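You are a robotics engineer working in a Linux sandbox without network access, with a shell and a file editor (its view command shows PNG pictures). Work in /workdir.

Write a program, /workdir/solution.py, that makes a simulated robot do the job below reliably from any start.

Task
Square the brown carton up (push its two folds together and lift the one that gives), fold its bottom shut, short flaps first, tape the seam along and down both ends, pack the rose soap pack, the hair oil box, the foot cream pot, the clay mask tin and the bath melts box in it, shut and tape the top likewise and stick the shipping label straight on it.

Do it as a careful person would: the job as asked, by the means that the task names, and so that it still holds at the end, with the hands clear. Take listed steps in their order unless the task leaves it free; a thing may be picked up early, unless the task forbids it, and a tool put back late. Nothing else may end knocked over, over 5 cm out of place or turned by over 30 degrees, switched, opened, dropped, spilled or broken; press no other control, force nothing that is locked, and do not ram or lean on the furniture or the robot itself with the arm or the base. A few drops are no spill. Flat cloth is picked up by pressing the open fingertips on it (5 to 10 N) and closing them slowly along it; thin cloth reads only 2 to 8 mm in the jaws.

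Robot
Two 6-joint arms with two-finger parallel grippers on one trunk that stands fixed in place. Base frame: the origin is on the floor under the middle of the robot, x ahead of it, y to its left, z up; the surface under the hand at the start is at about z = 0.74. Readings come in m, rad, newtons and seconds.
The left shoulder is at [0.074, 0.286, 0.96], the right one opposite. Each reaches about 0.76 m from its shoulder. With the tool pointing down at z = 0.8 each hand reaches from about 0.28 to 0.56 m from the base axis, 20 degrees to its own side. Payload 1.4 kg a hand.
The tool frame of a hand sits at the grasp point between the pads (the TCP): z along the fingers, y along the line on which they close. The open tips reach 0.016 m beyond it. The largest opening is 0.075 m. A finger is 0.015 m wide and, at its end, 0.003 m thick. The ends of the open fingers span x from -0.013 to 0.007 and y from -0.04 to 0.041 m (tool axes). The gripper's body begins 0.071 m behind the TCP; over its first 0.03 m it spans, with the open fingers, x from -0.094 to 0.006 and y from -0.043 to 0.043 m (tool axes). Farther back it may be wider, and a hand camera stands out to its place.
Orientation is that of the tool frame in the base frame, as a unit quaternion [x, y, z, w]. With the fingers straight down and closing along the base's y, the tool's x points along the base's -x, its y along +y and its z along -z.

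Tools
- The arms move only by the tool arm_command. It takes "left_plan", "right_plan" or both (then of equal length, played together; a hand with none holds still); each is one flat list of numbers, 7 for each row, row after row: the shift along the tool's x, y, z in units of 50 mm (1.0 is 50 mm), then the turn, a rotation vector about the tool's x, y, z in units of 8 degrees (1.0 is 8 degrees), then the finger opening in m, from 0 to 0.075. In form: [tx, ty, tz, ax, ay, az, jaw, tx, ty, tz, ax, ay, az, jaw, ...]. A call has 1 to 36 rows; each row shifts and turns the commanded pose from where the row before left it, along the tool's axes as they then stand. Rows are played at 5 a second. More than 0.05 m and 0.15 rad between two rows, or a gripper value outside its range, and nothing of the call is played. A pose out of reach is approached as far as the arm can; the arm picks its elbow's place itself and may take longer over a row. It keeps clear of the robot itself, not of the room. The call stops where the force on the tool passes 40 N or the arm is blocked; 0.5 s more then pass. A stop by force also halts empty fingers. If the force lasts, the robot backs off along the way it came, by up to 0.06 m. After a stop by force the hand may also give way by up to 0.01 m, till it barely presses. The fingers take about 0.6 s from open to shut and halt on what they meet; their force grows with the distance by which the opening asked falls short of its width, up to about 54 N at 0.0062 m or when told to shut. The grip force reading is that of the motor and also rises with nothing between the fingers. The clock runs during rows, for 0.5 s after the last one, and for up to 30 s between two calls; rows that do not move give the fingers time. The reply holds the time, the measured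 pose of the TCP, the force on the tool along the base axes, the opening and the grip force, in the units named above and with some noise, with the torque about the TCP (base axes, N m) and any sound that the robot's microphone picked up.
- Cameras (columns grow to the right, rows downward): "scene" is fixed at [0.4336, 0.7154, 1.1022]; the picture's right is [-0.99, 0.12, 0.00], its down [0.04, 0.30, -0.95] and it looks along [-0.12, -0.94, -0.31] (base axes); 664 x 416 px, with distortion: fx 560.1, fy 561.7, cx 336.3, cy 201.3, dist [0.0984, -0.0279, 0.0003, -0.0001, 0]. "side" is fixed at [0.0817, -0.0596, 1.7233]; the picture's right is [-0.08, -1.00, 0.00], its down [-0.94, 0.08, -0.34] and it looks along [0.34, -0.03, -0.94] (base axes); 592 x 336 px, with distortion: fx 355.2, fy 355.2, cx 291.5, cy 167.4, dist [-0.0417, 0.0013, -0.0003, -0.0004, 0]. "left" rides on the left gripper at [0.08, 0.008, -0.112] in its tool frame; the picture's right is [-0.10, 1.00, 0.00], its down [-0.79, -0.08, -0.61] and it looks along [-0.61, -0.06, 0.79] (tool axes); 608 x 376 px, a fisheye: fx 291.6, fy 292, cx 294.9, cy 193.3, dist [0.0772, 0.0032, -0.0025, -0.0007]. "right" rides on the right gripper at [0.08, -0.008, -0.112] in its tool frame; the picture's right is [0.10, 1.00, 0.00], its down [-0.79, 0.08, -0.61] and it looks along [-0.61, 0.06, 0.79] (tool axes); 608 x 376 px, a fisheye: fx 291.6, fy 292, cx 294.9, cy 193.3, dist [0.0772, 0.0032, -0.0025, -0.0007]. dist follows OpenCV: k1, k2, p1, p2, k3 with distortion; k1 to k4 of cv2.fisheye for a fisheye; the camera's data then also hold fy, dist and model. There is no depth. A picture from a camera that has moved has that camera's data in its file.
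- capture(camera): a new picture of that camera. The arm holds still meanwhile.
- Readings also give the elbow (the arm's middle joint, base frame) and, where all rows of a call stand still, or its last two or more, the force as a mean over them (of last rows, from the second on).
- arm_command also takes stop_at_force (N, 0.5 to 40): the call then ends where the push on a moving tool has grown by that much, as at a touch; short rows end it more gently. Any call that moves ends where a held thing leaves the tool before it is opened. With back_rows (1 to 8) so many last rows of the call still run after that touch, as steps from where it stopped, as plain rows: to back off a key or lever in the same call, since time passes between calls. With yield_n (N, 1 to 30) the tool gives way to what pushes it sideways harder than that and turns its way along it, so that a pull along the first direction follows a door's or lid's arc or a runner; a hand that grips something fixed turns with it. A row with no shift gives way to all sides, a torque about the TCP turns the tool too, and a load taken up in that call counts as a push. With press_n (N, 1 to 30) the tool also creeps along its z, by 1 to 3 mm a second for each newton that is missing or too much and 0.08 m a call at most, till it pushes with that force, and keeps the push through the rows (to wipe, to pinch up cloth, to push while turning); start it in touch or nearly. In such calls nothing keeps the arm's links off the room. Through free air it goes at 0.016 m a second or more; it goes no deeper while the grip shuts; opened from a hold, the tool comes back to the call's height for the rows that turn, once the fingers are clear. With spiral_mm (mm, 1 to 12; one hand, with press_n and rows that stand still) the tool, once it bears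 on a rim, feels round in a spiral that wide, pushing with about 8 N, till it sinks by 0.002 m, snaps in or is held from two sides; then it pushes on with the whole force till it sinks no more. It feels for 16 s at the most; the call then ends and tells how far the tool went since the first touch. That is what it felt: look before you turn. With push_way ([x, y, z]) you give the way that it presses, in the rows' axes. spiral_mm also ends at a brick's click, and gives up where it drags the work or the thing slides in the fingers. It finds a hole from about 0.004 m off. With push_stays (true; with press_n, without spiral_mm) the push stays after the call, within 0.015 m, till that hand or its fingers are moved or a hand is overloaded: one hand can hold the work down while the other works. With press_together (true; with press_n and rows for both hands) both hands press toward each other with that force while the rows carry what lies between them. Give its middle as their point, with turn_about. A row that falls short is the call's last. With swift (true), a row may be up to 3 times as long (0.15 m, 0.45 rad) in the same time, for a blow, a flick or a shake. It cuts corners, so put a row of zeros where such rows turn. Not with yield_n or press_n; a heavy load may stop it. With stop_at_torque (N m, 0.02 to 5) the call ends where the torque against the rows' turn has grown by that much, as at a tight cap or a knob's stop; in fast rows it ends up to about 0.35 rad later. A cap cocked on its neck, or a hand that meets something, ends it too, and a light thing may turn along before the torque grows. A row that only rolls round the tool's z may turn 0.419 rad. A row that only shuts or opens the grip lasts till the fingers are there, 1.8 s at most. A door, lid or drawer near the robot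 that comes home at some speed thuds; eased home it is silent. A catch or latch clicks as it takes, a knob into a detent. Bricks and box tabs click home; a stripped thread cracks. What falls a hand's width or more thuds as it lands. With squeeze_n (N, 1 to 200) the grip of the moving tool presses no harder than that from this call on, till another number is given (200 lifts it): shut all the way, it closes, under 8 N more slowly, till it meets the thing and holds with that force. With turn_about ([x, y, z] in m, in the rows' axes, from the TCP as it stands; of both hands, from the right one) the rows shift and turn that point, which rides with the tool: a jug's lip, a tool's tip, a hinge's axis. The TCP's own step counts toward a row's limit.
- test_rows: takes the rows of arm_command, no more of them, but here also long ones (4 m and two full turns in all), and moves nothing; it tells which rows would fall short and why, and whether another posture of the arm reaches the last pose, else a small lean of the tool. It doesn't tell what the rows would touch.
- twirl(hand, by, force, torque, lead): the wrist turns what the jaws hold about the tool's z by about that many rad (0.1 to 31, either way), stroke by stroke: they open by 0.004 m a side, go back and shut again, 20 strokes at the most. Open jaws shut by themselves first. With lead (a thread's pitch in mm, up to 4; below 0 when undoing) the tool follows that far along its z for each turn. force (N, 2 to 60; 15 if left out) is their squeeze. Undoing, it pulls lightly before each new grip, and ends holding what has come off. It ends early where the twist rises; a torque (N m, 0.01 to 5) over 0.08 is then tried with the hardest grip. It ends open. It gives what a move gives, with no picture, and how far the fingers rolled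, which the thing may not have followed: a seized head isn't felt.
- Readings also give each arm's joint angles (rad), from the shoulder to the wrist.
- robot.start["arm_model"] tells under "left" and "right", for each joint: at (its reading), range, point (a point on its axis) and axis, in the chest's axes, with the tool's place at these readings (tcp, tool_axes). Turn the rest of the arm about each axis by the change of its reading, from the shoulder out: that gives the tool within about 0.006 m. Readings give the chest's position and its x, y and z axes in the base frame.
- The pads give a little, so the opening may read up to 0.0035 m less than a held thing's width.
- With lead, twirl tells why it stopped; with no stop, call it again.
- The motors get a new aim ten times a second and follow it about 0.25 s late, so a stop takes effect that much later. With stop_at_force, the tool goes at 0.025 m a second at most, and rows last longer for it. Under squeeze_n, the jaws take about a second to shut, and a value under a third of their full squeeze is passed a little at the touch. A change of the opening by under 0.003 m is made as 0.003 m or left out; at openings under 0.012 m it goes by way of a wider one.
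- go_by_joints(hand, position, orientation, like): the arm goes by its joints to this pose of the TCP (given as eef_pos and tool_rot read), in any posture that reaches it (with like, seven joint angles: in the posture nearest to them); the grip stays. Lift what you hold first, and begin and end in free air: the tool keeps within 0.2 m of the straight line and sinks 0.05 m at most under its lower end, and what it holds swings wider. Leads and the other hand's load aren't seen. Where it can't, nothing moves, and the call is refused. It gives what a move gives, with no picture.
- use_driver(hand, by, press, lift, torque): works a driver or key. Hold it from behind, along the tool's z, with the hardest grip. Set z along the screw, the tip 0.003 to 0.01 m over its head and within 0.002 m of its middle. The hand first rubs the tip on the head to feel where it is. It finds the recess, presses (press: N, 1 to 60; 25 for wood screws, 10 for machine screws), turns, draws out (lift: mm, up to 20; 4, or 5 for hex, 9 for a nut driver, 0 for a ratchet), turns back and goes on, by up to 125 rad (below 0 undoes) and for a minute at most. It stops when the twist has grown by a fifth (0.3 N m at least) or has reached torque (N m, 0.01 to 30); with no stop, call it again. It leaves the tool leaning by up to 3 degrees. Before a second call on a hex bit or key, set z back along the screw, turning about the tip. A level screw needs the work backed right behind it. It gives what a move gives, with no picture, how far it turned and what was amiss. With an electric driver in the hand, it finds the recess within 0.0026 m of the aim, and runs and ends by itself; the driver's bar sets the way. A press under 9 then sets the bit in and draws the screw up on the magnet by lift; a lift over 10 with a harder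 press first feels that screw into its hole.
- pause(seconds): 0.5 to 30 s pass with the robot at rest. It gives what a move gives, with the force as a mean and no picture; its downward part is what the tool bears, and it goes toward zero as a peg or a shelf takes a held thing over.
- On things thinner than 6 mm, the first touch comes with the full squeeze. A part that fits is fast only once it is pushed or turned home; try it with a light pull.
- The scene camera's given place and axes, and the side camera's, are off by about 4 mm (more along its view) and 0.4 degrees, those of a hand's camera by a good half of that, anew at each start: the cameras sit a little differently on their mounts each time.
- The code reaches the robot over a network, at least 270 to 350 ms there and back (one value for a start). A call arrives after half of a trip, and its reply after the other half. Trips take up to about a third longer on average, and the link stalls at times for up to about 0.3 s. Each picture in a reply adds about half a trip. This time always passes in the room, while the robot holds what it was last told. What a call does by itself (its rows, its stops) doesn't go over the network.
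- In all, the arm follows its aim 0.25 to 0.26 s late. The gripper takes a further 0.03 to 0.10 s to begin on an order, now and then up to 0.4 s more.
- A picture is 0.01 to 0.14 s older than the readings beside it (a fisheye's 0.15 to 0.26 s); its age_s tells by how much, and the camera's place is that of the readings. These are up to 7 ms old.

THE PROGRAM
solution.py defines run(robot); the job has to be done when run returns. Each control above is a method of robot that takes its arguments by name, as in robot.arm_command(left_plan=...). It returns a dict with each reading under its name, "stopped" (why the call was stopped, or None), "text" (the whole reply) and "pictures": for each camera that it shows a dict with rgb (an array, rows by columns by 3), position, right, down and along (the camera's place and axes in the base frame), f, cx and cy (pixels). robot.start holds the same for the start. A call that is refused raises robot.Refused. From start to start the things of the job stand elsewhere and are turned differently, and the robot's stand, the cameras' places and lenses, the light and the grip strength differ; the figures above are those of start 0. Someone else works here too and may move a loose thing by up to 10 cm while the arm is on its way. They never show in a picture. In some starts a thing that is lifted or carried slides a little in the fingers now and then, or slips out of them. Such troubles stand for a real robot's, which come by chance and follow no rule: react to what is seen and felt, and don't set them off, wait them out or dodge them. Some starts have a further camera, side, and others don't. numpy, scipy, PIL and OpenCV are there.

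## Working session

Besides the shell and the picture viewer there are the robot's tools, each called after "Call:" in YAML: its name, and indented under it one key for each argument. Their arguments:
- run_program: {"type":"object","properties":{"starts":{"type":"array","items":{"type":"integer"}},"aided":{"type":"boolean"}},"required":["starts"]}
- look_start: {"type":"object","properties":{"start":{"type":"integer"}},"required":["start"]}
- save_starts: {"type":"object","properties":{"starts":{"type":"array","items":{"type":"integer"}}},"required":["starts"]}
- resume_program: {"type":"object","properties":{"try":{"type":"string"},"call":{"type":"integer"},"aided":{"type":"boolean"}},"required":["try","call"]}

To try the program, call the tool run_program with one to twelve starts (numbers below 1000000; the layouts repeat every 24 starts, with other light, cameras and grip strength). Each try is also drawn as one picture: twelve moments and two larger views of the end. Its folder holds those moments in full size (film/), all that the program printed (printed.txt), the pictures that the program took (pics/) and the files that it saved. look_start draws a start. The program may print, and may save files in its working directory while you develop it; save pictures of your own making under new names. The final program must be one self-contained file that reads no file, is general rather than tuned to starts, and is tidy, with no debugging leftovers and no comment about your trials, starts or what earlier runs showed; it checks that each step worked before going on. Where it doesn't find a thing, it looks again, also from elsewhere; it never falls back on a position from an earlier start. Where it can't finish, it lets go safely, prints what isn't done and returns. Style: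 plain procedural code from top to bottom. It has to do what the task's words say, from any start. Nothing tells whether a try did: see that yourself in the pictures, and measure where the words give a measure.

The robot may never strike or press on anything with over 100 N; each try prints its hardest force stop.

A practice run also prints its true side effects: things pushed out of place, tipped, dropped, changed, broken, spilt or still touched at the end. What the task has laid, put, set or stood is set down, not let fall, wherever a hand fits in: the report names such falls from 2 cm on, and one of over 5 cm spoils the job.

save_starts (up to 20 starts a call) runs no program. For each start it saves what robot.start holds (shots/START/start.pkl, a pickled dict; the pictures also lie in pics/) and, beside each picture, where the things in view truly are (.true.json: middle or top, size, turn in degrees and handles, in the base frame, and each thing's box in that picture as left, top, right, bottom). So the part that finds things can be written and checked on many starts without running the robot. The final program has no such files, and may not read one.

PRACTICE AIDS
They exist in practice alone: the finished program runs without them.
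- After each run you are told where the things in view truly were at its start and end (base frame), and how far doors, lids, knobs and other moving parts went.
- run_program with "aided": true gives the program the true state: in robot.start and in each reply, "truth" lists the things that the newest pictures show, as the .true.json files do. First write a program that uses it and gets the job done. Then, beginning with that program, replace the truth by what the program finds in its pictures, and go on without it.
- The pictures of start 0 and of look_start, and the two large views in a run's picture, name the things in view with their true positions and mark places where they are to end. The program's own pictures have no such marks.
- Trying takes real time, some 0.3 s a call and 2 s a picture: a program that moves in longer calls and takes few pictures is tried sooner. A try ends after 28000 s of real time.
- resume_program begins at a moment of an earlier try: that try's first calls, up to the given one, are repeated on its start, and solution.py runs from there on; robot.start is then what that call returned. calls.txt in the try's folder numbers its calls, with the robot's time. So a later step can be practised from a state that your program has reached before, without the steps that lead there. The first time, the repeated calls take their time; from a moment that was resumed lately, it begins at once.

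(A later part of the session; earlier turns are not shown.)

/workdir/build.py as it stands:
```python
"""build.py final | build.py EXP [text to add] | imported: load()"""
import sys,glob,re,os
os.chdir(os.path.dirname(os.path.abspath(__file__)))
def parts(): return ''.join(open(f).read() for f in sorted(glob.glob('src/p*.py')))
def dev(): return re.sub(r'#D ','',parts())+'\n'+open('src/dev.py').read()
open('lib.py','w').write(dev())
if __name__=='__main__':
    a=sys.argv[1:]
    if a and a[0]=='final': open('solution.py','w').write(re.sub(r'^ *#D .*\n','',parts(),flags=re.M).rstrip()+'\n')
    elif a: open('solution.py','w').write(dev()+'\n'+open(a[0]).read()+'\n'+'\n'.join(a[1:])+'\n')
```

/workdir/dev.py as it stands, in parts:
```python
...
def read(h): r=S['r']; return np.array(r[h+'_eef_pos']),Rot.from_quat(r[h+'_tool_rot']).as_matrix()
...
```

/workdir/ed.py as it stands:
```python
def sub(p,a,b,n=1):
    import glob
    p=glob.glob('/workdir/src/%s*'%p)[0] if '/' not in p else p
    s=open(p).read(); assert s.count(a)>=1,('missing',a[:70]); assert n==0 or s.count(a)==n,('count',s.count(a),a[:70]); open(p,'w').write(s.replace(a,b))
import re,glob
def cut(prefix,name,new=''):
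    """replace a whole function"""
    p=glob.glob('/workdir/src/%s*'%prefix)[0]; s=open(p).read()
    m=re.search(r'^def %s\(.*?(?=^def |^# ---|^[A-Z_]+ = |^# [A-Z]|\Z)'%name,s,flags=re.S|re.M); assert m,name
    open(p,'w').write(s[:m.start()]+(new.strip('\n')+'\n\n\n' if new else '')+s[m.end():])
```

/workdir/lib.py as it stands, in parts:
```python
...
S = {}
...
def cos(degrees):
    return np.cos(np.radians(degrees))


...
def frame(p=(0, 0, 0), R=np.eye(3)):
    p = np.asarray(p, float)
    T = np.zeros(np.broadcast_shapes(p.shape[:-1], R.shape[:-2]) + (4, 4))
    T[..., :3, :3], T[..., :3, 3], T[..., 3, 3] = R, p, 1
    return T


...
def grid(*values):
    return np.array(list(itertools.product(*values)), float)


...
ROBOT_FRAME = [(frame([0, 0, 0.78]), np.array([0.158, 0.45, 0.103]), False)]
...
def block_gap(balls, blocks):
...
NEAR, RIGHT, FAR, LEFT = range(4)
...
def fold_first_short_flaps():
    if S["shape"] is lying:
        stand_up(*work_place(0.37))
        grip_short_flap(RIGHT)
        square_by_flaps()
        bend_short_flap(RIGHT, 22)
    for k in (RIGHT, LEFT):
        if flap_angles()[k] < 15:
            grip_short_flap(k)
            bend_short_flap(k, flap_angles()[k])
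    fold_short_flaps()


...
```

```bash
cd /workdir; cat > e1.py <<'E'
from ed import sub,cut
sub('p9c','''    slant = 30 if S["lower"][0] else 15
''','''    slant = 30 if S["lower"][0] else 15
    if S["lower"][0] and k == NEAR:
        slant = np.interp(S["places"]["carton"][0], [0.37, 0.41], [44, 30])
''')
sub('p2_','''ROBOT_FRAME = [(frame([0, 0, 0.78]), np.array([0.158, 0.45, 0.103]), False)]
''','''ROBOT_FRAME = [(frame([0, 0, 0.78]), np.array([0.158, 0.45, 0.103]), False)]
SHOULDERS = [(frame([0, y, 0.98]), np.array([0.105, 0.06, 0.1]), False) for y in (-0.29, 0.29)]
''')
sub('p2_','block_gap(camera_as_read, ROBOT_FRAME))','block_gap(camera_as_read, ROBOT_FRAME + SHOULDERS))')
sub('p9b','''    places = grid(np.arange(0.33, 0.5, 0.01), np.arange(-0.24 if elbow_room else -0.22, -0.08, 0.01), [-66, -62, -58, -54, -50])
''','''    places = grid(np.arange(0.36, 0.5, 0.01), np.arange(-0.24 if elbow_room else -0.22, -0.08, 0.01),
                  [-66, -62, -58, -54, -50])
    places = places[places[:, 0] - 0.32 * cos(places[:, 2]) > 0.185]
''')
E
python3 e1.py; sed -i 's/work_place(0.37)/work_place(0.38)/' src/p9*.py; python3 build.py; (OMP_NUM_THREADS=1 python3 dry.py > tmp/dry.txt 2>&1 &) ; cat tmp/ends2.py; grep -h "whole\|label shows\|  label {" runs/109_*/log.txt | cut -c1-150 | tr '\n' ';'
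```

```text
import sys; sys.path.insert(0,'/workdir'); sys.path.insert(0,'/workdir/tmp')
from off import *
import re
out=[]
for k in sys.argv[1:]:
    P,n=loadrun(k); d=sorted(glob.glob('runs/%s*'%k))[-1]; L=open(d+'/log.txt').read()
    for j,m in enumerate(re.finditer(r'\[(\d+)\] laid',L)):
        n=int(m[1]); q=[p for p in P if p['n']>n and p['name'] in HANDS][:2]
        v=np.array(re.findall(r'(?:seen|searched) \[([^\]]*)\]',L[m.end():])[0].split(),float); H=0.171 if j==0 else 0.098
        for p,side in zip(q,(-1,1)):
            t,z=np.meshgrid(np.arange(-0.09,0.09,0.0008),np.arange(0.012,-0.11,-0.0008))
            W=apply(flat(*v[:3],TABLE+H),np.stack([0*t+side*0.1085,t,z],-1).reshape(-1,3)); xy=project(p,W).reshape(*t.shape,2).astype(np.float32)
            im=cv2.remap(p['rgb'][:,:,::-1].copy(),xy[...,0],xy[...,1],cv2.INTER_CUBIC); im=np.clip(im*(150/np.median(im[...,2])),0,255).astype(np.uint8)
            for zz in range(0,100,10): y=int((12+zz)/0.8); cv2.line(im,(60,y),(70+5*(zz%50==0),y),(255,255,0))
            cv2.putText(im,k[4:]+' '+p['tag'],(3,12),0,.4,(0,255,255)); out.append(cv2.resize(im,None,fx=1.6,fy=1.6))
out+=[0*out[0]]*(-len(out)%4)
cv2.imwrite('tmp/a.png',np.vstack([np.hstack(out[i:i+4]) for i in range(0,len(out),4)]))
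   whole True;   whole True;   label shows 0.02;     label {'centre': [0.454, -0.255, 0.85], 'size': [0.076, 0.114, 0.0], 'yaw': -149.0, 'tilt': 0, 'foot_top_z': [0.84, 0.86]};     label {'centre': [0.451, -0.253, 0.84], 'size': [0.076, 0.114, 0.0], 'yaw': -150.0, 'tilt': 0, 'foot_top_z': [0.839, 0.841]};   label shows 0.77;   whole True;   whole True;   whole True;   whole True;   label shows 0.04;     label {'centre': [0.417, -0.282, 0.85], 'size': [0.076, 0.114, 0.0], 'yaw': -151.0, 'tilt': 1, 'foot_top_z': [0.84, 0.86]};     label {'centre': [0.415, -0.28, 0.84], 'size': [0.076, 0.114, 0.0], 'yaw': -152.0, 'tilt': 0, 'foot_top_z': [0.84, 0.84]};   label shows 0.71;   whole True;   whole True;   whole True;   label shows 0.02;     label {'centre': [0.405, -0.272, 0.85], 'size': [0.076, 0.114, 0.0], 'yaw': -154.0, 'tilt': 0, 'foot_top_z': [0.84, 0.86]};     label {'centre': [0.411, -0.282, 0.84], 'size': [0.076, 0.114, 0.0], 'yaw': -154.0, 'tilt': 0, 'foot_top_z': [0.84, 0.84]};   label shows 0.76;   whole True;   whole True;   label shows 0.03;     label {'centre': [0.391, -0.238, 0.85], 'size': [0.076, 0.114, 0.0], 'yaw': -150.0, 'tilt': 2, 'foot_top_z': [0.84, 0.86]};     label {'centre': [0.389, -0.236, 0.84], 'size': [0.076, 0.114, 0.0], 'yaw': -150.0, 'tilt': 0, 'foot_top_z': [0.839, 0.84]};   label shows 0.74;   whole True;   whole True;
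```

View /workdir/runs/109_start26/film.png

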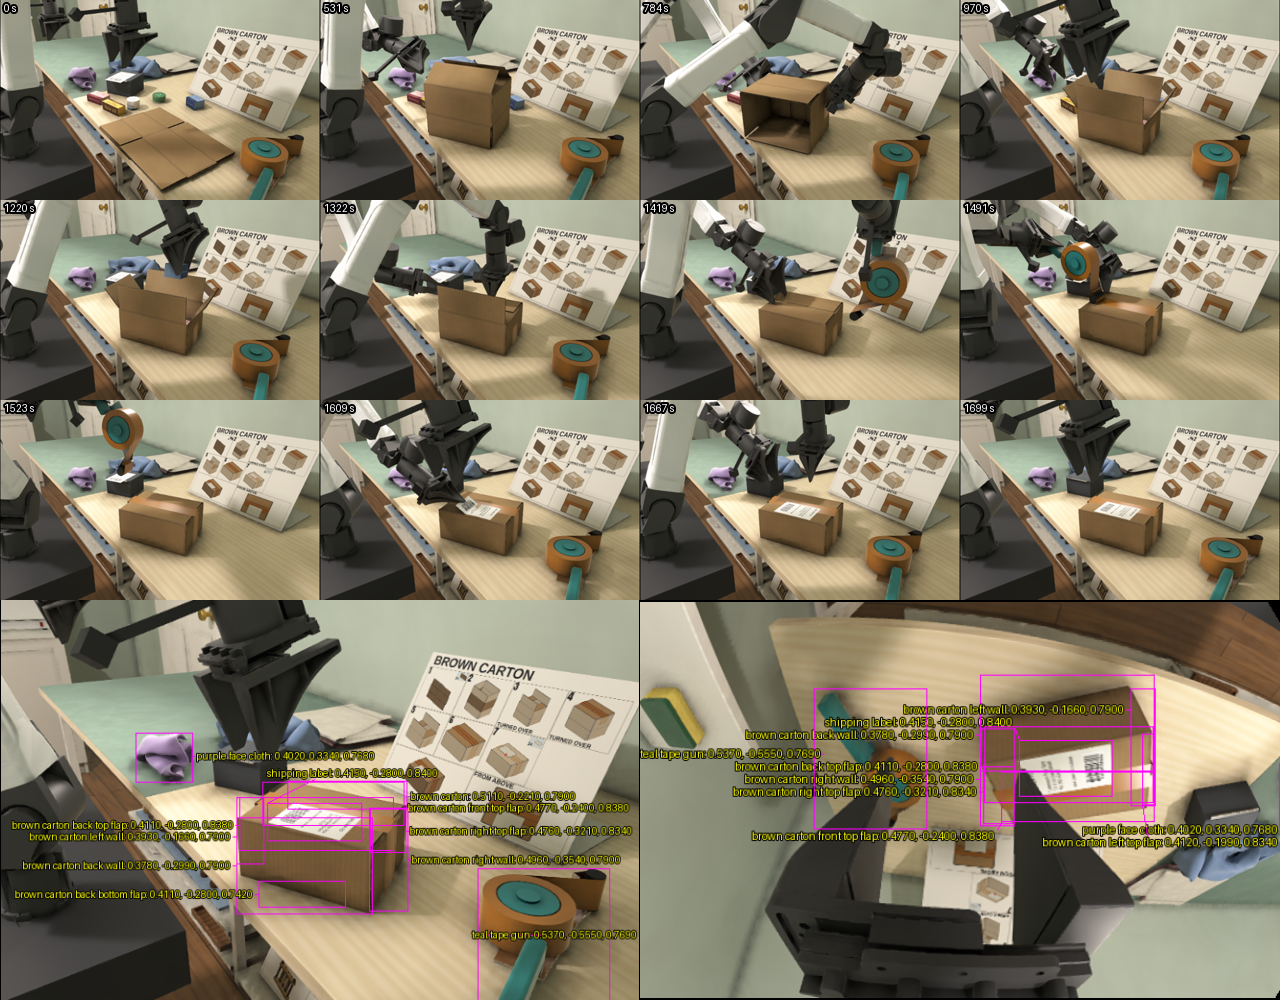

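```bash
cd /workdir; python3 - <<'E'
s=open('tmp/ends2.py').read()
s=s.replace("""    for j,m in enumerate(re.finditer(r'\\[(\\d+)\\] laid',L)):
        n=int(m[1]);""","""    for j,m in enumerate(re.finditer(r'\\[(\\d+)\\] laid t=[^\\n]*\\n(?:[^\\n]*\\n){0,2}   whole',L)):
        n=int(m[1]);""").replace("cv2.resize(im,None,fx=1.6,fy=1.6)","cv2.resize(im[:,45:-45],None,fx=1.3,fy=1.3)").replace("(3,12)","(48,12)").replace("k[4:]+' '+p['tag']","k[9:]+' '+p['tag']").replace("%4","%8").replace("i+4","i+8").replace("len(out),4","len(out),8")
open('tmp/ends2.py','w').write(s)
E
python3 tmp/ends2.py 109_start23 109_start25 109_start26 109_start29 109_start35 109_start28 109_start37 109_start41
```

```text
(no output)
```

View /workdir/tmp/a.png

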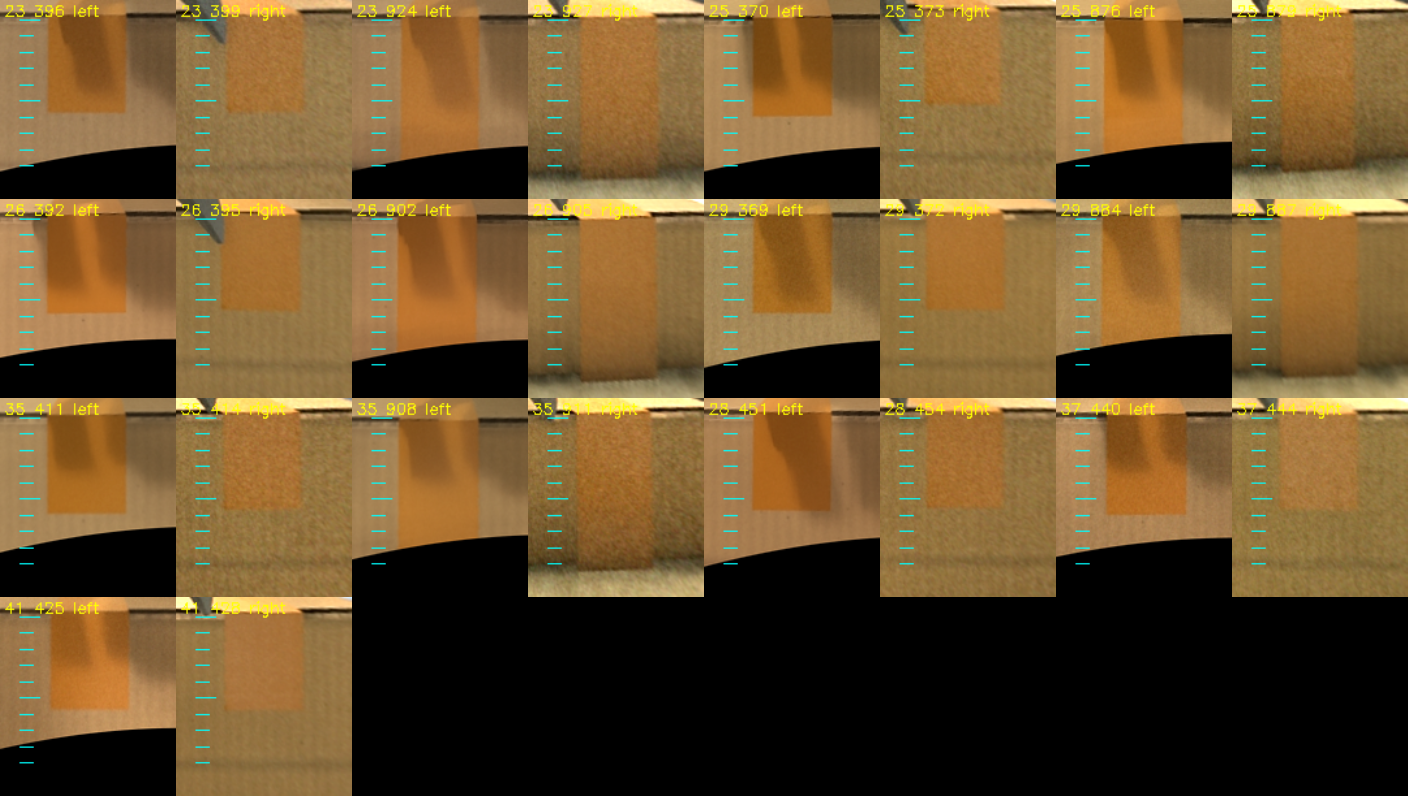

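```bash
cd /workdir; cat tmp/dry.txt; ps aux | grep dry.py | head -3; wc -l src/*.py
```

```text
0 t=975  p:oil 0.017 sh-r, p:melts 0.016 sh-r | crack_open l:cream0; stand_up lframe0; let_flap_go arms24; hold_lid lspare0; lay_tape lspare0
1 t=1055  p:soap 0.018 sh-l, p:oil 0.018 sh-l, p:mask 0.016 sh-l, p:melts 0.007 sh-r | grip_gun rroom-2; let_gun_go rroom-3
2 t=1064  g:cream 0.018 sh-r, g:soap 0.017 dr-l, p:oil 0.007 sh-l, p:mask 0.017 sh-r, p:melts 0.014 dr-r, p:melts 0.011 sh-r | crack_open l:oil1; drag_good rspare4
3 t=984  p:oil 0.018 sh-l, p:melts 0.012 sh-l | let_flap_go arms24
4 t=1060  g:melts 0.000 pu-1, g:oil 0.017 dr-l, p:oil 0.017 sh-l, p:mask 0.007 sh-l, p:melts 0.008 sh-r | take_good l:label1; fold_far_flap lframe-4; press_down lframe-8
5 t=964  p:oil 0.017 sh-l | crack_open l:mask-2; lean_over l:mask-4; take_good l:label-1
    85 src/dev.py
   231 src/p1_base.py
   134 src/p2_world.py
   300 src/p3_motion.py
    85 src/p4_vision.py
   199 src/p5_fit.py
   156 src/p6_things.py
   150 src/p7_survey.py
   171 src/p8_track.py
   168 src/p9a_square.py
    84 src/p9b_stand.py
   239 src/p9c_shut.py
   324 src/p9d_tape.py
    34 src/p9e_turn.py
   406 src/p9f_pack.py
    88 src/p9g_label.py
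    76 src/p9z_job.py
  2930 total
```

```bash
cd /workdir; cat src/p9d_tape.py
```

```text
# ----------------------------------------------------------------------- taping
# The gun's frame lies in its roller: x points away from the handle and y to the roll's side.

GUN_GRIP = frame([-0.193, 0.0315, -0.008], pointing([sin(20), 0, -cos(20)], X))
ROLLER = 0.012
AT_WALL = HALF_LENGTH + BOARD + ROLLER
JOINT_LAG = np.radians([0.2, 0.3, 0.25, 0.9, 0.9, 0.3])


def gun_balls():
    return np.vstack([rod((-0.175, 0.0315, 0), (-0.28, 0.0315, 0), 0.018),
                      rod((0, 0, -0.018), (0, 0, 0.018), 0.012),
                      *[np.vstack([rod((-0.02, 0.015, z), (-0.06, 0.03, z), 0.02),
                                   np.c_[ring(-0.103, 0.06, z, 0.035, 0.035), np.full(10, 0.02)]])
                        for z in (-0.01, 0.01)]])


def roller_at(s, z, slope, push=(0, 0)):
    """The right hand with the roller in the seam's plane and the handle rising to the left."""
    u, v = axes()
    R = np.c_[cos(slope) * u - sin(slope) * Z, cos(slope) * Z + sin(slope) * u, -v]
    point = at(s, 0, hinge_height() + 0.002 + z)
    return loaded("right", frame(point, R) @ S["gun grip"], push[0] * u + push[1] * Z, point)


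def roller_place(push=(0, 0)):
    """Where the roller is: s, t and its height over the lid."""
    lid = flat(*S["places"]["carton"][:3], TABLE + hinge_height() + 0.002)
    return apply(inverse(lid), pushing_point("right", inverse(S["gun grip"])[:3, 3],
                                             push[0] * axes()[0] + push[1] * Z))


def handle_grip(place, over, rise=0.0):
    """The right hand on the lying gun's handle, for work with its camera over the roll."""
    T = flat(*place, GUN_HEIGHT + rise) @ GUN_GRIP
    if over:
        return T
    return reaching("right", apply(T, 0.016 * Z), T[:3, :3] @ turn(Z, 180))


def swung(place, angle, nearer, left):
    """The gun's place when it is turned about its roll and shifted."""
    T = turned(flat(*place), apply(flat(*place), [-0.103, 0.06, 0]), Z, angle)
    return np.r_[T[:2, 3] + [-nearer, left], place[2] + angle]


def grip_gun(over):
    for _ in range(3):
        approach(lambda: {"right": handle_grip(S["places"]["gun"], over, 0.09)}, 0.06, "gun")
        T = handle_grip(S["places"]["gun"], over)
        go("right", [shifted(T, -0.05 * T[:3, 2]), T], step=0.015)
        grip("right", 0.0)
        if 0.017 < width("right") < 0.026:
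            return
        let_gun_go()
    raise Failed("the tape gun cannot be gripped")


def let_gun_go():
    S["load"] = None
    carry("right")
    grip("right", 0.06)
    slide("right", -0.055 * S["aim"]["right"][:3, 2])


def shift_gun(goal):
    """Slide the gun over the table to another place."""
    S.setdefault("gun's own place", S["places"]["gun"])
    grip_gun(False)
    go("right", flat(*goal, 0.001) @ inverse(flat(*S["places"]["gun"])) @ S["aim"]["right"], step=0.012)
    remember("gun", goal)
    let_gun_go()


def gun_shift():
    """The least turn and shift after which the wrist can take the gun the right way round."""
    def taking(*how):
        place = swung(S["places"]["gun"], *how)
        return [handle_grip(place, True, rise) for rise in (0, 0.12)] + [handle_grip(place, False)]

    def has_room(how):
        T = flat(*swung(S["places"]["gun"], *how), GUN_HEIGHT)
        return (apply(T, [-0.11, 0.05, 0])[0] > S["edge"] + 0.06
                and block_gap(put(T, gun_balls()), all_but("gun")) > 0.04)

    options = grid(range(0, 71, 5), [0, 0.03, 0.06, 0.09], [0, 0.025, 0.05, 0.075, 0.1])
    options = [how for how in options if not any(how) or has_room(how)]
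    return choose("right", taking, sorted(options, key=lambda how: how @ [1, 300, 400]),
                  0.06, ("gun", "table", "arm"), 0.012)[0]


def ready_gun():
    look_at("right", apply(flat(*S["places"]["gun"], TABLE), [-0.13, 0.04, 0]))
    see_thing("gun", "right")
    how = gun_shift()
    if any(how):
        shift_gun(swung(S["places"]["gun"], *np.add(how, [3, 0, 0.004])))


def carry_gun(hold):
    S["gun grip"], S["load"] = hold, ("gun", "right", hold)
    carry("right", put(inverse(hold), gun_balls()), 3.9, apply(inverse(hold), [-0.12, 0.05, 0]))


def see_gun_in_hand():
    """Find how the gun sits in the fingers. Tells whether it is still there."""
    def shape(*slip):
        middle = frame(GUN_GRIP[:3, 3])
        T = pose("right") @ inverse(GUN_GRIP) @ middle @ nudge(np.array(slip)) @ inverse(middle)
        return moved(T @ frame(-GUN_HEIGHT * Z), gun_blocks(0, 0, 0))

    S["held"]["right"] = None
    pics = snaps(*HANDS)
    slip, share = max((fit(pics, shape, [0, 0, 0, 0, droop, 0], [0.008, 0.001, 0.005, 1.5, 6, 1.5],
                           all_but(), (12, 8, 5, 3, 2.5))[:2] for droop in (0, 8, -8)),
                      key=lambda each: each[1])
    carry_gun(inverse(shape(*slip)[2][0]) @ pose("right"))
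    #D log("   in hand", slip, "%.2f" % share)
    return share > 0.25 and width("right") > 0.015


def take_gun():
    grip_gun(True)
    S.setdefault("gun's own place", S["places"]["gun"])
    del S["things"]["gun"]
    carry_gun(GUN_GRIP)
    slide("right", 0.1 * Z)
    travel("right", roller_at(0.17, 0.02, 90))
    if not see_gun_in_hand():
        raise Failed("the tape gun does not sit right in the hand")


def put_gun_down(place):
    T = flat(*place, GUN_HEIGHT) @ S["gun grip"]
    travel("right", shifted(T, 0.09 * Z))
    go("right", shifted(T, 0.012 * Z))
    move(right=T, step=0.004)
    carry("right", S["held"]["right"])
    move(right=shifted(T, -0.001 * Z), step=0.004)
    #D show("laid")
    remember("gun", place)
    let_gun_go()


def roll(way, drift, aside=0.0):
    """Lead the roller through (s, z, slope, push to the right, push up), making up for its drift."""
    for s, z, slope, *push in way:
        for _ in range(3):
            T = flat(0, 0, S["places"]["carton"][2])
            goal = shifted(roller_at(s, z, slope, push), apply(T, drift + aside * Y))
            before, after = joints_for("right", np.array([S["aim"]["right"], goal]))[0]
            S["trim"]["right"] = (S["trim"]["right"] + 2 * (after - before)).clip(-JOINT_LAG, JOINT_LAG)
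            done = move(right=goal, step=0.008)
            miss = ([s, aside, z] - roller_place(push)) * [push[0] == 0, 1, push[1] == 0]
            drift[:] = np.clip(drift + 0.6 * done * miss.clip(-0.01, 0.01), -0.015, 0.015)
            #D log("   [%d] roll" % D["n"], int(s * 1000), int(z * 1000), int(slope), *push, "at", *np.round(1000 * roller_place(push)).astype(int), "dr", *np.round(1000 * drift).astype(int), "F", *np.round(force("right") @ T[:3, :3]).astype(int), "r", heard("rip"))
            if any(push) or np.abs(miss).max() < 0.004:
                break


def roll_on_wall(way, spots, drift, aside=0.0):
    """Press the roller on the right (way 1) or left (-1) wall at (z, slope, push)."""
    roll([(way * AT_WALL, z, slope, -way * push, 0) for z, slope, push in spots], drift, aside)


def follow_wall(way, push):
    """Take from the roller how far along the seam the carton stands."""
    s = roller_place((-way * push, 0))[0] - way * AT_WALL
    #D log("   wall is off by %.1f" % (1000 * s))
    values = S["places"]["carton"]
    expect(standing, *at(s, 0, 0)[:2], *values[2:])


def heard(sound):
    """How often a sound has been heard. Tape rips off the roll as it sticks, and snaps as it is cut."""
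    return "".join(S["heard"]).count(sound)


def tape_leg():
    """How far down the end walls the roller goes: not as far as the tape of the other seam."""
    return 0.044 if S["lower"][0] else 0.056


def lid_holder(s, along, across, twist, rise=0.0, push=None):
    """The shut left fingers on the far long flap, leaning away from the seam."""
    u, v = axes()
    z = along * u - across * v - Z
    return touch("left", at(s, 0.056, hinge_height() + 0.002 + rise),
                 turn(z, twist) @ pointing(z, -Z), (0.007, 0), push)


def choose_holder():
    """The gun's slope at the left end, and the way to hold the lid that leaves it most room."""
    options = grid([-0.02, -0.05, -0.085], [0.8, 1.3], [0.6, 1.0, 1.4], [0, -25, -50])
    q, room = joints_for("left", np.array([lid_holder(*how) for how in options]))
    left, found = arm_balls("left", q, 0.0), []
    for slope in (33, 24, 15):
        poses = np.array([roller_at(s, z, slope) for s, z in ((-0.085, 0.012), (-0.125, 0.012), (-0.125, -0.05))]
                         + [roller_at(-0.115, -0.05, 54)])
        right, spare = joints_for("right", poses)
        arm, laden = (arm_balls("right", right, with_load=load).reshape(-1, 4) for load in (False, True))
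        score = np.min([0.2 * room, ball_gap(left, laden), ball_gap(left, arm) - 0.02], 0)
        score = np.minimum(score, min(0.2 * spare.min(), block_gap(arm, ROBOT_FRAME) + 0.015, 0.025))
        found.append((score.max(), slope, options[score.argmax()]))
    #D log("holder", [(round(float(a), 3), b, c) for a, b, c in found])
    return max(found, key=lambda each: each[0] + 0.0003 * each[1])[1:]


def hold_lid(how):
    """Press on the lid, and keep the fingertips from dragging the carton along."""
    travel("left", lid_holder(*how, 0.03), 0.0, exact=False)
    go("left", lid_holder(*how, 0.008))
    tip, shift = np.array([0.007, 0, 0.016]), np.zeros(3)
    for push in (6, 12, 18, 24, 24):
        move(left=shifted(lid_holder(*how, 0, -push * Z), shift), step=0.01)
        miss = apply(lid_holder(*how), tip) - pushing_point("left", tip, -0.8 * push * Z)
        shift += miss.clip(-0.006, 0.006) * [0.8, 0.8, 0]
        #D log("   held", push, np.round(1000 * miss @ turn(Z, S["places"]["carton"][2])), np.round(force("left"))); wall_truth()


def tape_right_wall(drift):
    """Start the tape low on the right wall and roll it up and over the edge."""
    low, before = -tape_leg(), heard("rip")
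    go("right", [roller_at(AT_WALL + 0.03, -0.02, 97), roller_at(AT_WALL + 0.015, low, 97)])
    move(left=astride_seam(0, 29), step=0.012)
    for aside, push in ((0, 5.5), (0.007, 7), (-0.007, 7)):
        roll([(AT_WALL + 0.008, low, 97, 0, 0), (AT_WALL + 0.002, low, 97, 0, 0)], drift, aside)
        roll_on_wall(1, [(low, 97, 3)] + [(z, 97, push) for z in np.linspace(low, -0.008, 5)], drift, aside)
        roll_on_wall(1, [(-0.008, 97, 3)], drift, aside)
        follow_wall(1, 3)
        if heard("rip") > before:
            roll_on_wall(1, [(0.001, 96, 2)], drift)
            roll([(AT_WALL - 0.002, 0.016, 94, 0, 0), (0.086, 0.017, 90, 0, 0), (0.086, ROLLER, 90, 0, -3)], drift)
            return
        roll([(AT_WALL + 0.008, -0.008, 97, 0, 0)], drift)
    move(right=roller_at(AT_WALL + 0.03, 0.03, 90))
    raise Failed("the tape does not stick")


def tape_left_wall(slope, drift):
    """Roll the tape over the left edge and down the wall. Tells whether it has stuck there."""
    low = -tape_leg()
    roll([(s, ROLLER, slope, 0, -push) for s, push in ((-0.092, 6), (-0.1, 5))], drift)
    roll([(-AT_WALL - 0.004, 0.01, slope, 0, 0), (-AT_WALL - 0.004, -0.014, slope, 0, 0)], drift)
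    roll_on_wall(-1, [(-0.014, slope, 3)], drift)
    follow_wall(-1, 3)
    roll_on_wall(-1, [(-0.014, slope, 5.5), (-0.022, slope, 5.5)], drift)
    before = heard("rip")
    roll_on_wall(-1, [(z, slope, 5.5) for z in np.linspace(-0.03, low, 3)], drift)
    for aside in (-0.008, 0.008):
        if heard("rip") == before:
            follow_wall(-1, 5.5)
            roll([(-AT_WALL - 0.004, low + 0.016, slope, 0, 0)], drift, aside)
            roll_on_wall(-1, [(low + rise, slope, 7) for rise in (0.016, 0.008, -0.003)], drift, aside)
    return heard("rip") > before


def roll_on_lid(places, slopes, drift):
    for s, slope in zip(places, np.linspace(*slopes, len(places))):
        roll([(s, ROLLER, slope, 0, -6)], drift)
        if roller_place((0, -6))[2] < 0:
            move(right=roller_at(s, 0.06, slope))
            raise Failed("the roller has run off the lid")


def lay_tape():
    """Lay one strip from the right wall to the left one and cut it. Tells whether all of it has stuck."""
    drift = np.zeros(3)
    tape_right_wall(drift)
    cuts, rips = heard("snap"), heard("rip")
    roll_on_lid(np.linspace(0.086, 0.02, 6), (89, 78), drift)
    #D show("half"); wall_truth()
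    slope, how = choose_holder()
    move(left=[astride_seam(0.01), astride_seam(0.04, s=-0.095)])
    park("left")
    roll_on_lid(np.linspace(0.01, -0.085, 10), (74, slope), drift)
    whole = heard("snap") == cuts and heard("rip") >= rips + 5
    #D mark("end"); wall_truth()
    hold_lid(how)
    whole &= tape_left_wall(slope, drift)
    cut_tape(drift)
    S["jaw"]["left"] = 0.01
    move(left=[lid_holder(*how, 0.005), shifted(lid_holder(*how, 0.02), -0.03 * lid_holder(*how)[:3, 2])])
    park("left")
    move(right=[roller_at(-AT_WALL - 0.014, 0.0, 45), roller_at(-AT_WALL - 0.005, 0.1, 60)], step=0.012)
    return whole


def cut_tape(drift):
    """Tip the gun forward till its blade cuts the tape, and take it off the wall."""
    before = heard("snap")
    for slope in (36, 44, 50, 55, 60, 65):
        if heard("snap") == before:
            roll_on_wall(-1, [(0.004 - tape_leg(), slope, 4)], drift)
    #D wall_truth()
    roll([(-AT_WALL - 0.012, 0.01 - tape_leg(), 45, 0, 0)], drift)


def tape_seam():
    before = S["places"]["carton"][:2]
    hold_seam()
    if astray() and np.linalg.norm(S["places"]["carton"][:2] - before) > 0.02:
        raise Failed("the carton has been moved")
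    ready_gun()
    #D mark("ready")
    take_gun()
    whole = lay_tape()
    see_gun_in_hand()
    put_gun_down(S["places"]["gun"])
    #D log("   whole", whole); inspect_ends()
    look_at("left", at(0, 0, hinge_height()))
    see_flaps(("left",), near=(35, 91), far=(35, 91))
    if not whole or min(flap_angles()[[NEAR, FAR]]) < 78:
        raise Failed("the tape does not hold the seam")


def put_gun_back():
    see_thing("gun", "right")
    for _ in range(2):
        if np.linalg.norm((S["places"]["gun"] - S["gun's own place"]) * [1, 1, 0.002]) > 0.02:
            shift_gun(S["gun's own place"])
            see_thing("gun", "right")
```

```bash
cd /workdir; cat src/p2_world.py src/p9z_job.py
```

```text
# -------------------------------------------------------- shapes and clearance
# The robot and what it holds are balls (x, y, z, radius), and the things of the
# room are blocks (frame, half sizes, whether round).

HALF_LENGTH, HALF_WIDTH, HALF_HEIGHT = 0.105, 0.075, 0.048
FLAP, BOARD = 0.075, 0.0035
WALLS = ("near", "right", "far", "left")
ROBOT_FRAME = [(frame([0, 0, 0.78]), np.array([0.158, 0.45, 0.103]), False)]
SHOULDERS = [(frame([0, y, 0.98]), np.array([0.105, 0.06, 0.1]), False) for y in (-0.29, 0.29)]


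def block(x, y, z, T=np.eye(4), is_round=False):
    """The block that spans three ranges in a frame."""
    spans = np.array([x, y, z], float)
    return T @ frame(spans.mean(1)), np.abs(spans[:, 1] - spans[:, 0]) / 2, is_round


def moved(T, blocks):
    return [(T @ F, half, is_round) for F, half, is_round in blocks]


def carton_blocks(shear=90, upper=(0, 0, 0, 0), lower=(0, 0, 0, 0)):
    """Walls and flaps about the carton's middle: x along it, z through the tube."""
    slant = np.array([cos(shear), sin(shear), 0])
    a, b = HALF_LENGTH * X, HALF_WIDTH * slant
    blocks = []
    for k, (middle, along) in enumerate(((-b, X), (a, slant), (b, -X), (-a, -slant))):
        inward = np.cross(Z, along)
        wall = frame(middle - BOARD / 2 * inward, np.c_[along, inward, Z])
        half = (HALF_LENGTH, HALF_WIDTH)[k % 2]
        hinge = HALF_HEIGHT - 0.004 * (k % 2)
        thick = (-BOARD / 2, BOARD / 2)
        blocks.append(block((-half, half), thick, (-hinge, hinge), wall))
        half -= 0.003 * (k % 2)
        for up, angles in ((1, upper), (-1, lower)):
            fold = wall @ frame(up * hinge * Z, turn(X, -up * angles[k]))
            blocks.append(block((-half, half), thick, (0, up * FLAP), fold))
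    return blocks


def rod(a, b, radius, end_radius=None):
    end_radius = end_radius or radius
    n = int(np.linalg.norm(np.subtract(b, a)) / min(radius, end_radius)) + 2
    return np.c_[np.linspace(a, b, n), np.linspace(radius, end_radius, n)]


def hand_balls(opening):
    """Fingers, gripper body and camera in the tool frame."""
    finger = np.vstack([rod((0, 0, 0.011), (0, 0.012, -0.055), 0.007, 0.014),
                        rod((-0.002, 0, 0.011), (-0.042, 0.008, -0.04), 0.007, 0.014),
                        rod((-0.042, 0.01, -0.045), (-0.08, 0.014, -0.06), 0.014),
                        rod((-0.02, 0.012, -0.055), (-0.04, 0.012, -0.055), 0.015)])
    finger[:, 1] += opening / 2
    body = [rod((-0.074, y, -0.083), (-0.014, y, -0.083), 0.023)
            for y in (-0.025, 0, 0.025)]
    return np.vstack([finger, finger * [1, -1, 1, 1], *body,
                      rod((-0.044, 0, -0.11), (-0.044, 0, -0.18), 0.038),
                      rod((0, 0, -0.125), (0.07, 0, -0.122), 0.011),
                      [[0.085, 0, -0.119, 0.022]]])


def put(T, balls):
    places = apply(T, balls[:, :3])
    return np.concatenate([places, np.broadcast_to(balls[:, 3:], places[..., :1].shape)], -1)


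def arm_balls(hand, q, opening=None, with_load=True):
    """All balls of an arm at joint readings q (one posture or many)."""
    T, places = true_chain(hand, q)
    own = hand_balls(max(S["jaw"][hand], width(hand)) if opening is None else opening)
    if with_load and S["held"][hand] is not None:
        own = np.vstack([own, S["held"][hand]])
    t = np.linspace(0, 1, 7)[:, None]
    links = np.concatenate([places[..., [k], :] * (1 - t) + places[..., [k + 1], :] * t
                            for k in (1, 2, 3)], -2)
    links = np.concatenate([links, np.full(links[..., :1].shape, 0.047)], -1)
    motor = np.concatenate([places[..., 5:, :], np.full(places[..., 5:, :1].shape, 0.033)], -1)
    return np.concatenate([put(T, own), links, motor], -2)


def block_gap(balls, blocks):
    gap = np.full(balls.shape[:-2], 1.0)
    for T, half, is_round in blocks:
        local = np.abs((balls[..., :3] - T[:3, 3]) @ T[:3, :3])
        if is_round:
            local[..., 0], local[..., 1] = np.hypot(local[..., 0], local[..., 1]), 0
        out = local - half
        away = np.linalg.norm(np.maximum(out, 0), axis=-1) + np.minimum(out.max(-1), 0)
        gap = np.minimum(gap, (away - balls[..., 3]).min(-1))
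    return gap


def ball_gap(balls, others):
    each = balls.reshape(-1, 4)
    gaps = (cdist(each[:, :3], others[:, :3]) - others[:, 3]).min(1) - each[:, 3]
    return gaps.reshape(balls.shape[:-1]).min(-1)


def clearance(hand, q, opening=None, skip=()):
    """The gap between an arm and all that is not named in skip."""
    balls = arm_balls(hand, q, opening)
    blocks = [b for name, some in S["things"].items() if name not in skip for b in some]
    gap = block_gap(balls, blocks + ROBOT_FRAME + S["room"])
    camera_as_read = put(chain(hand, q)[0], np.array([[0.085, 0, -0.119, 0.025]]))
    gap = np.minimum(gap, block_gap(camera_as_read, ROBOT_FRAME + SHOULDERS))
    if "table" not in skip:
        gap = np.minimum(gap, (balls[..., 2] - balls[..., 3]).min(-1) - TABLE)
    if "arm" not in skip:
        gap = np.minimum(gap, ball_gap(balls, arm_balls(OTHER[hand], joints(OTHER[hand]))) - 0.02)
    return gap


def ease(hand, poses, opening=None, skip=()):
    """How comfortable each pose is, in metres of clearance or of reach."""
    q, room = joints_for(hand, np.asarray(poses))
    return np.minimum(room * 0.1, clearance(hand, q, opening, skip))


def choose(hand, poses_of, options, opening=None, skip=(), enough=0.015):
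    """The first option whose poses are all comfortable, or else the best one."""
    best, chosen = -np.inf, None
    for option in options:
        poses = np.array(poses_of(*option))
        if joints_for(hand, poses)[1].min() * 0.1 <= best:
            continue
        score = ease(hand, poses, opening, skip).min()
        if score > best + 0.001:
            best, chosen = score, tuple(option)
        if best >= enough:
            break
    #D log("choose", hand, poses_of.__name__, np.array(chosen), "ease %.3f" % best)
    return chosen, best


# ---------------------------------------------------------------------- the job

def clear_hands(slipped=False):
    """Put back what is held, let go of everything and draw both hands back."""
    if S["load"]:
        name, hand, hold = S["load"]
        if slipped:
            T = pose(hand) @ inverse(hold)
            remember(name, np.r_[T[:2, 3], heading(T)])
        elif name == "gun":
            put_gun_down(S["places"][name])
        else:
            lay_good(name, hand, hold, S["places"][name])
    S["load"] = None
    for hand in HANDS:
        carry(hand)
        if hand not in free_hands():
            grip(hand, min(OPEN, width(hand) + 0.01))
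            with contextlib.suppress(Failed):
                slide(hand, -0.06 * S["aim"][hand][:3, 2])
    for hand in HANDS:
        park(hand)


def look_carton_over():
    """See what form the carton has now."""
    if S["shape"] is standing:
        see_flaps((), **dict.fromkeys(WALLS, (-45, 91)))
    elif S["shape"] is lying:
        see_carton(scan=[(3, range(2, 112, 5))])


def attempt(step, *what):
    """Do a step, and after a mishap clear the hands, look and do it again."""
    for tries_left in (3, 2, 1, 0):
        try:
            if step is not clear_hands:
                bring_back()
            return step(*what)
        except (Failed, S["robot"].Refused) as trouble:
            print("Trouble: %s." % trouble)
            #D log("TROUBLE [%d]" % D["n"], trouble); tru()
            clear_hands(isinstance(trouble, Slipped))
            if not tries_left:
                raise
            look_carton_over()


JOB = [("find the things", survey),
       ("bring the goods within reach", gather_goods),
       ("square the carton up", square_up),
       ("fold the short bottom flaps", fold_first_short_flaps),
       ("fold the long bottom flaps", fold_long_flaps),
       ("tape the bottom", tape_seam),
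       ("turn the carton over", tip_over),
       ("open its top", open_for_packing),
       *[("pack the " + name, pack_good, name) for name in GOODS],
       ("fold the short top flaps", fold_short_flaps),
       ("fold the long top flaps", fold_long_flaps),
       ("tape the top", tape_seam),
       ("stick the label on", stick_label),
       ("put the tape gun back", put_gun_back),
       ("draw the hands back", clear_hands)]


def run(robot):
    #D robot = Proxy(robot)
    begin(robot)
    for k, (_, step, *what) in enumerate(JOB):
        try:
            attempt(step, *what)
            #D mark("%d" % k, JOB[k][0])
        except (Failed, robot.Refused):
            print("Not done: %s." % ", ".join(words for words, *_ in JOB[k:]))
            return
    print("The carton is packed, sealed and labelled.")
```

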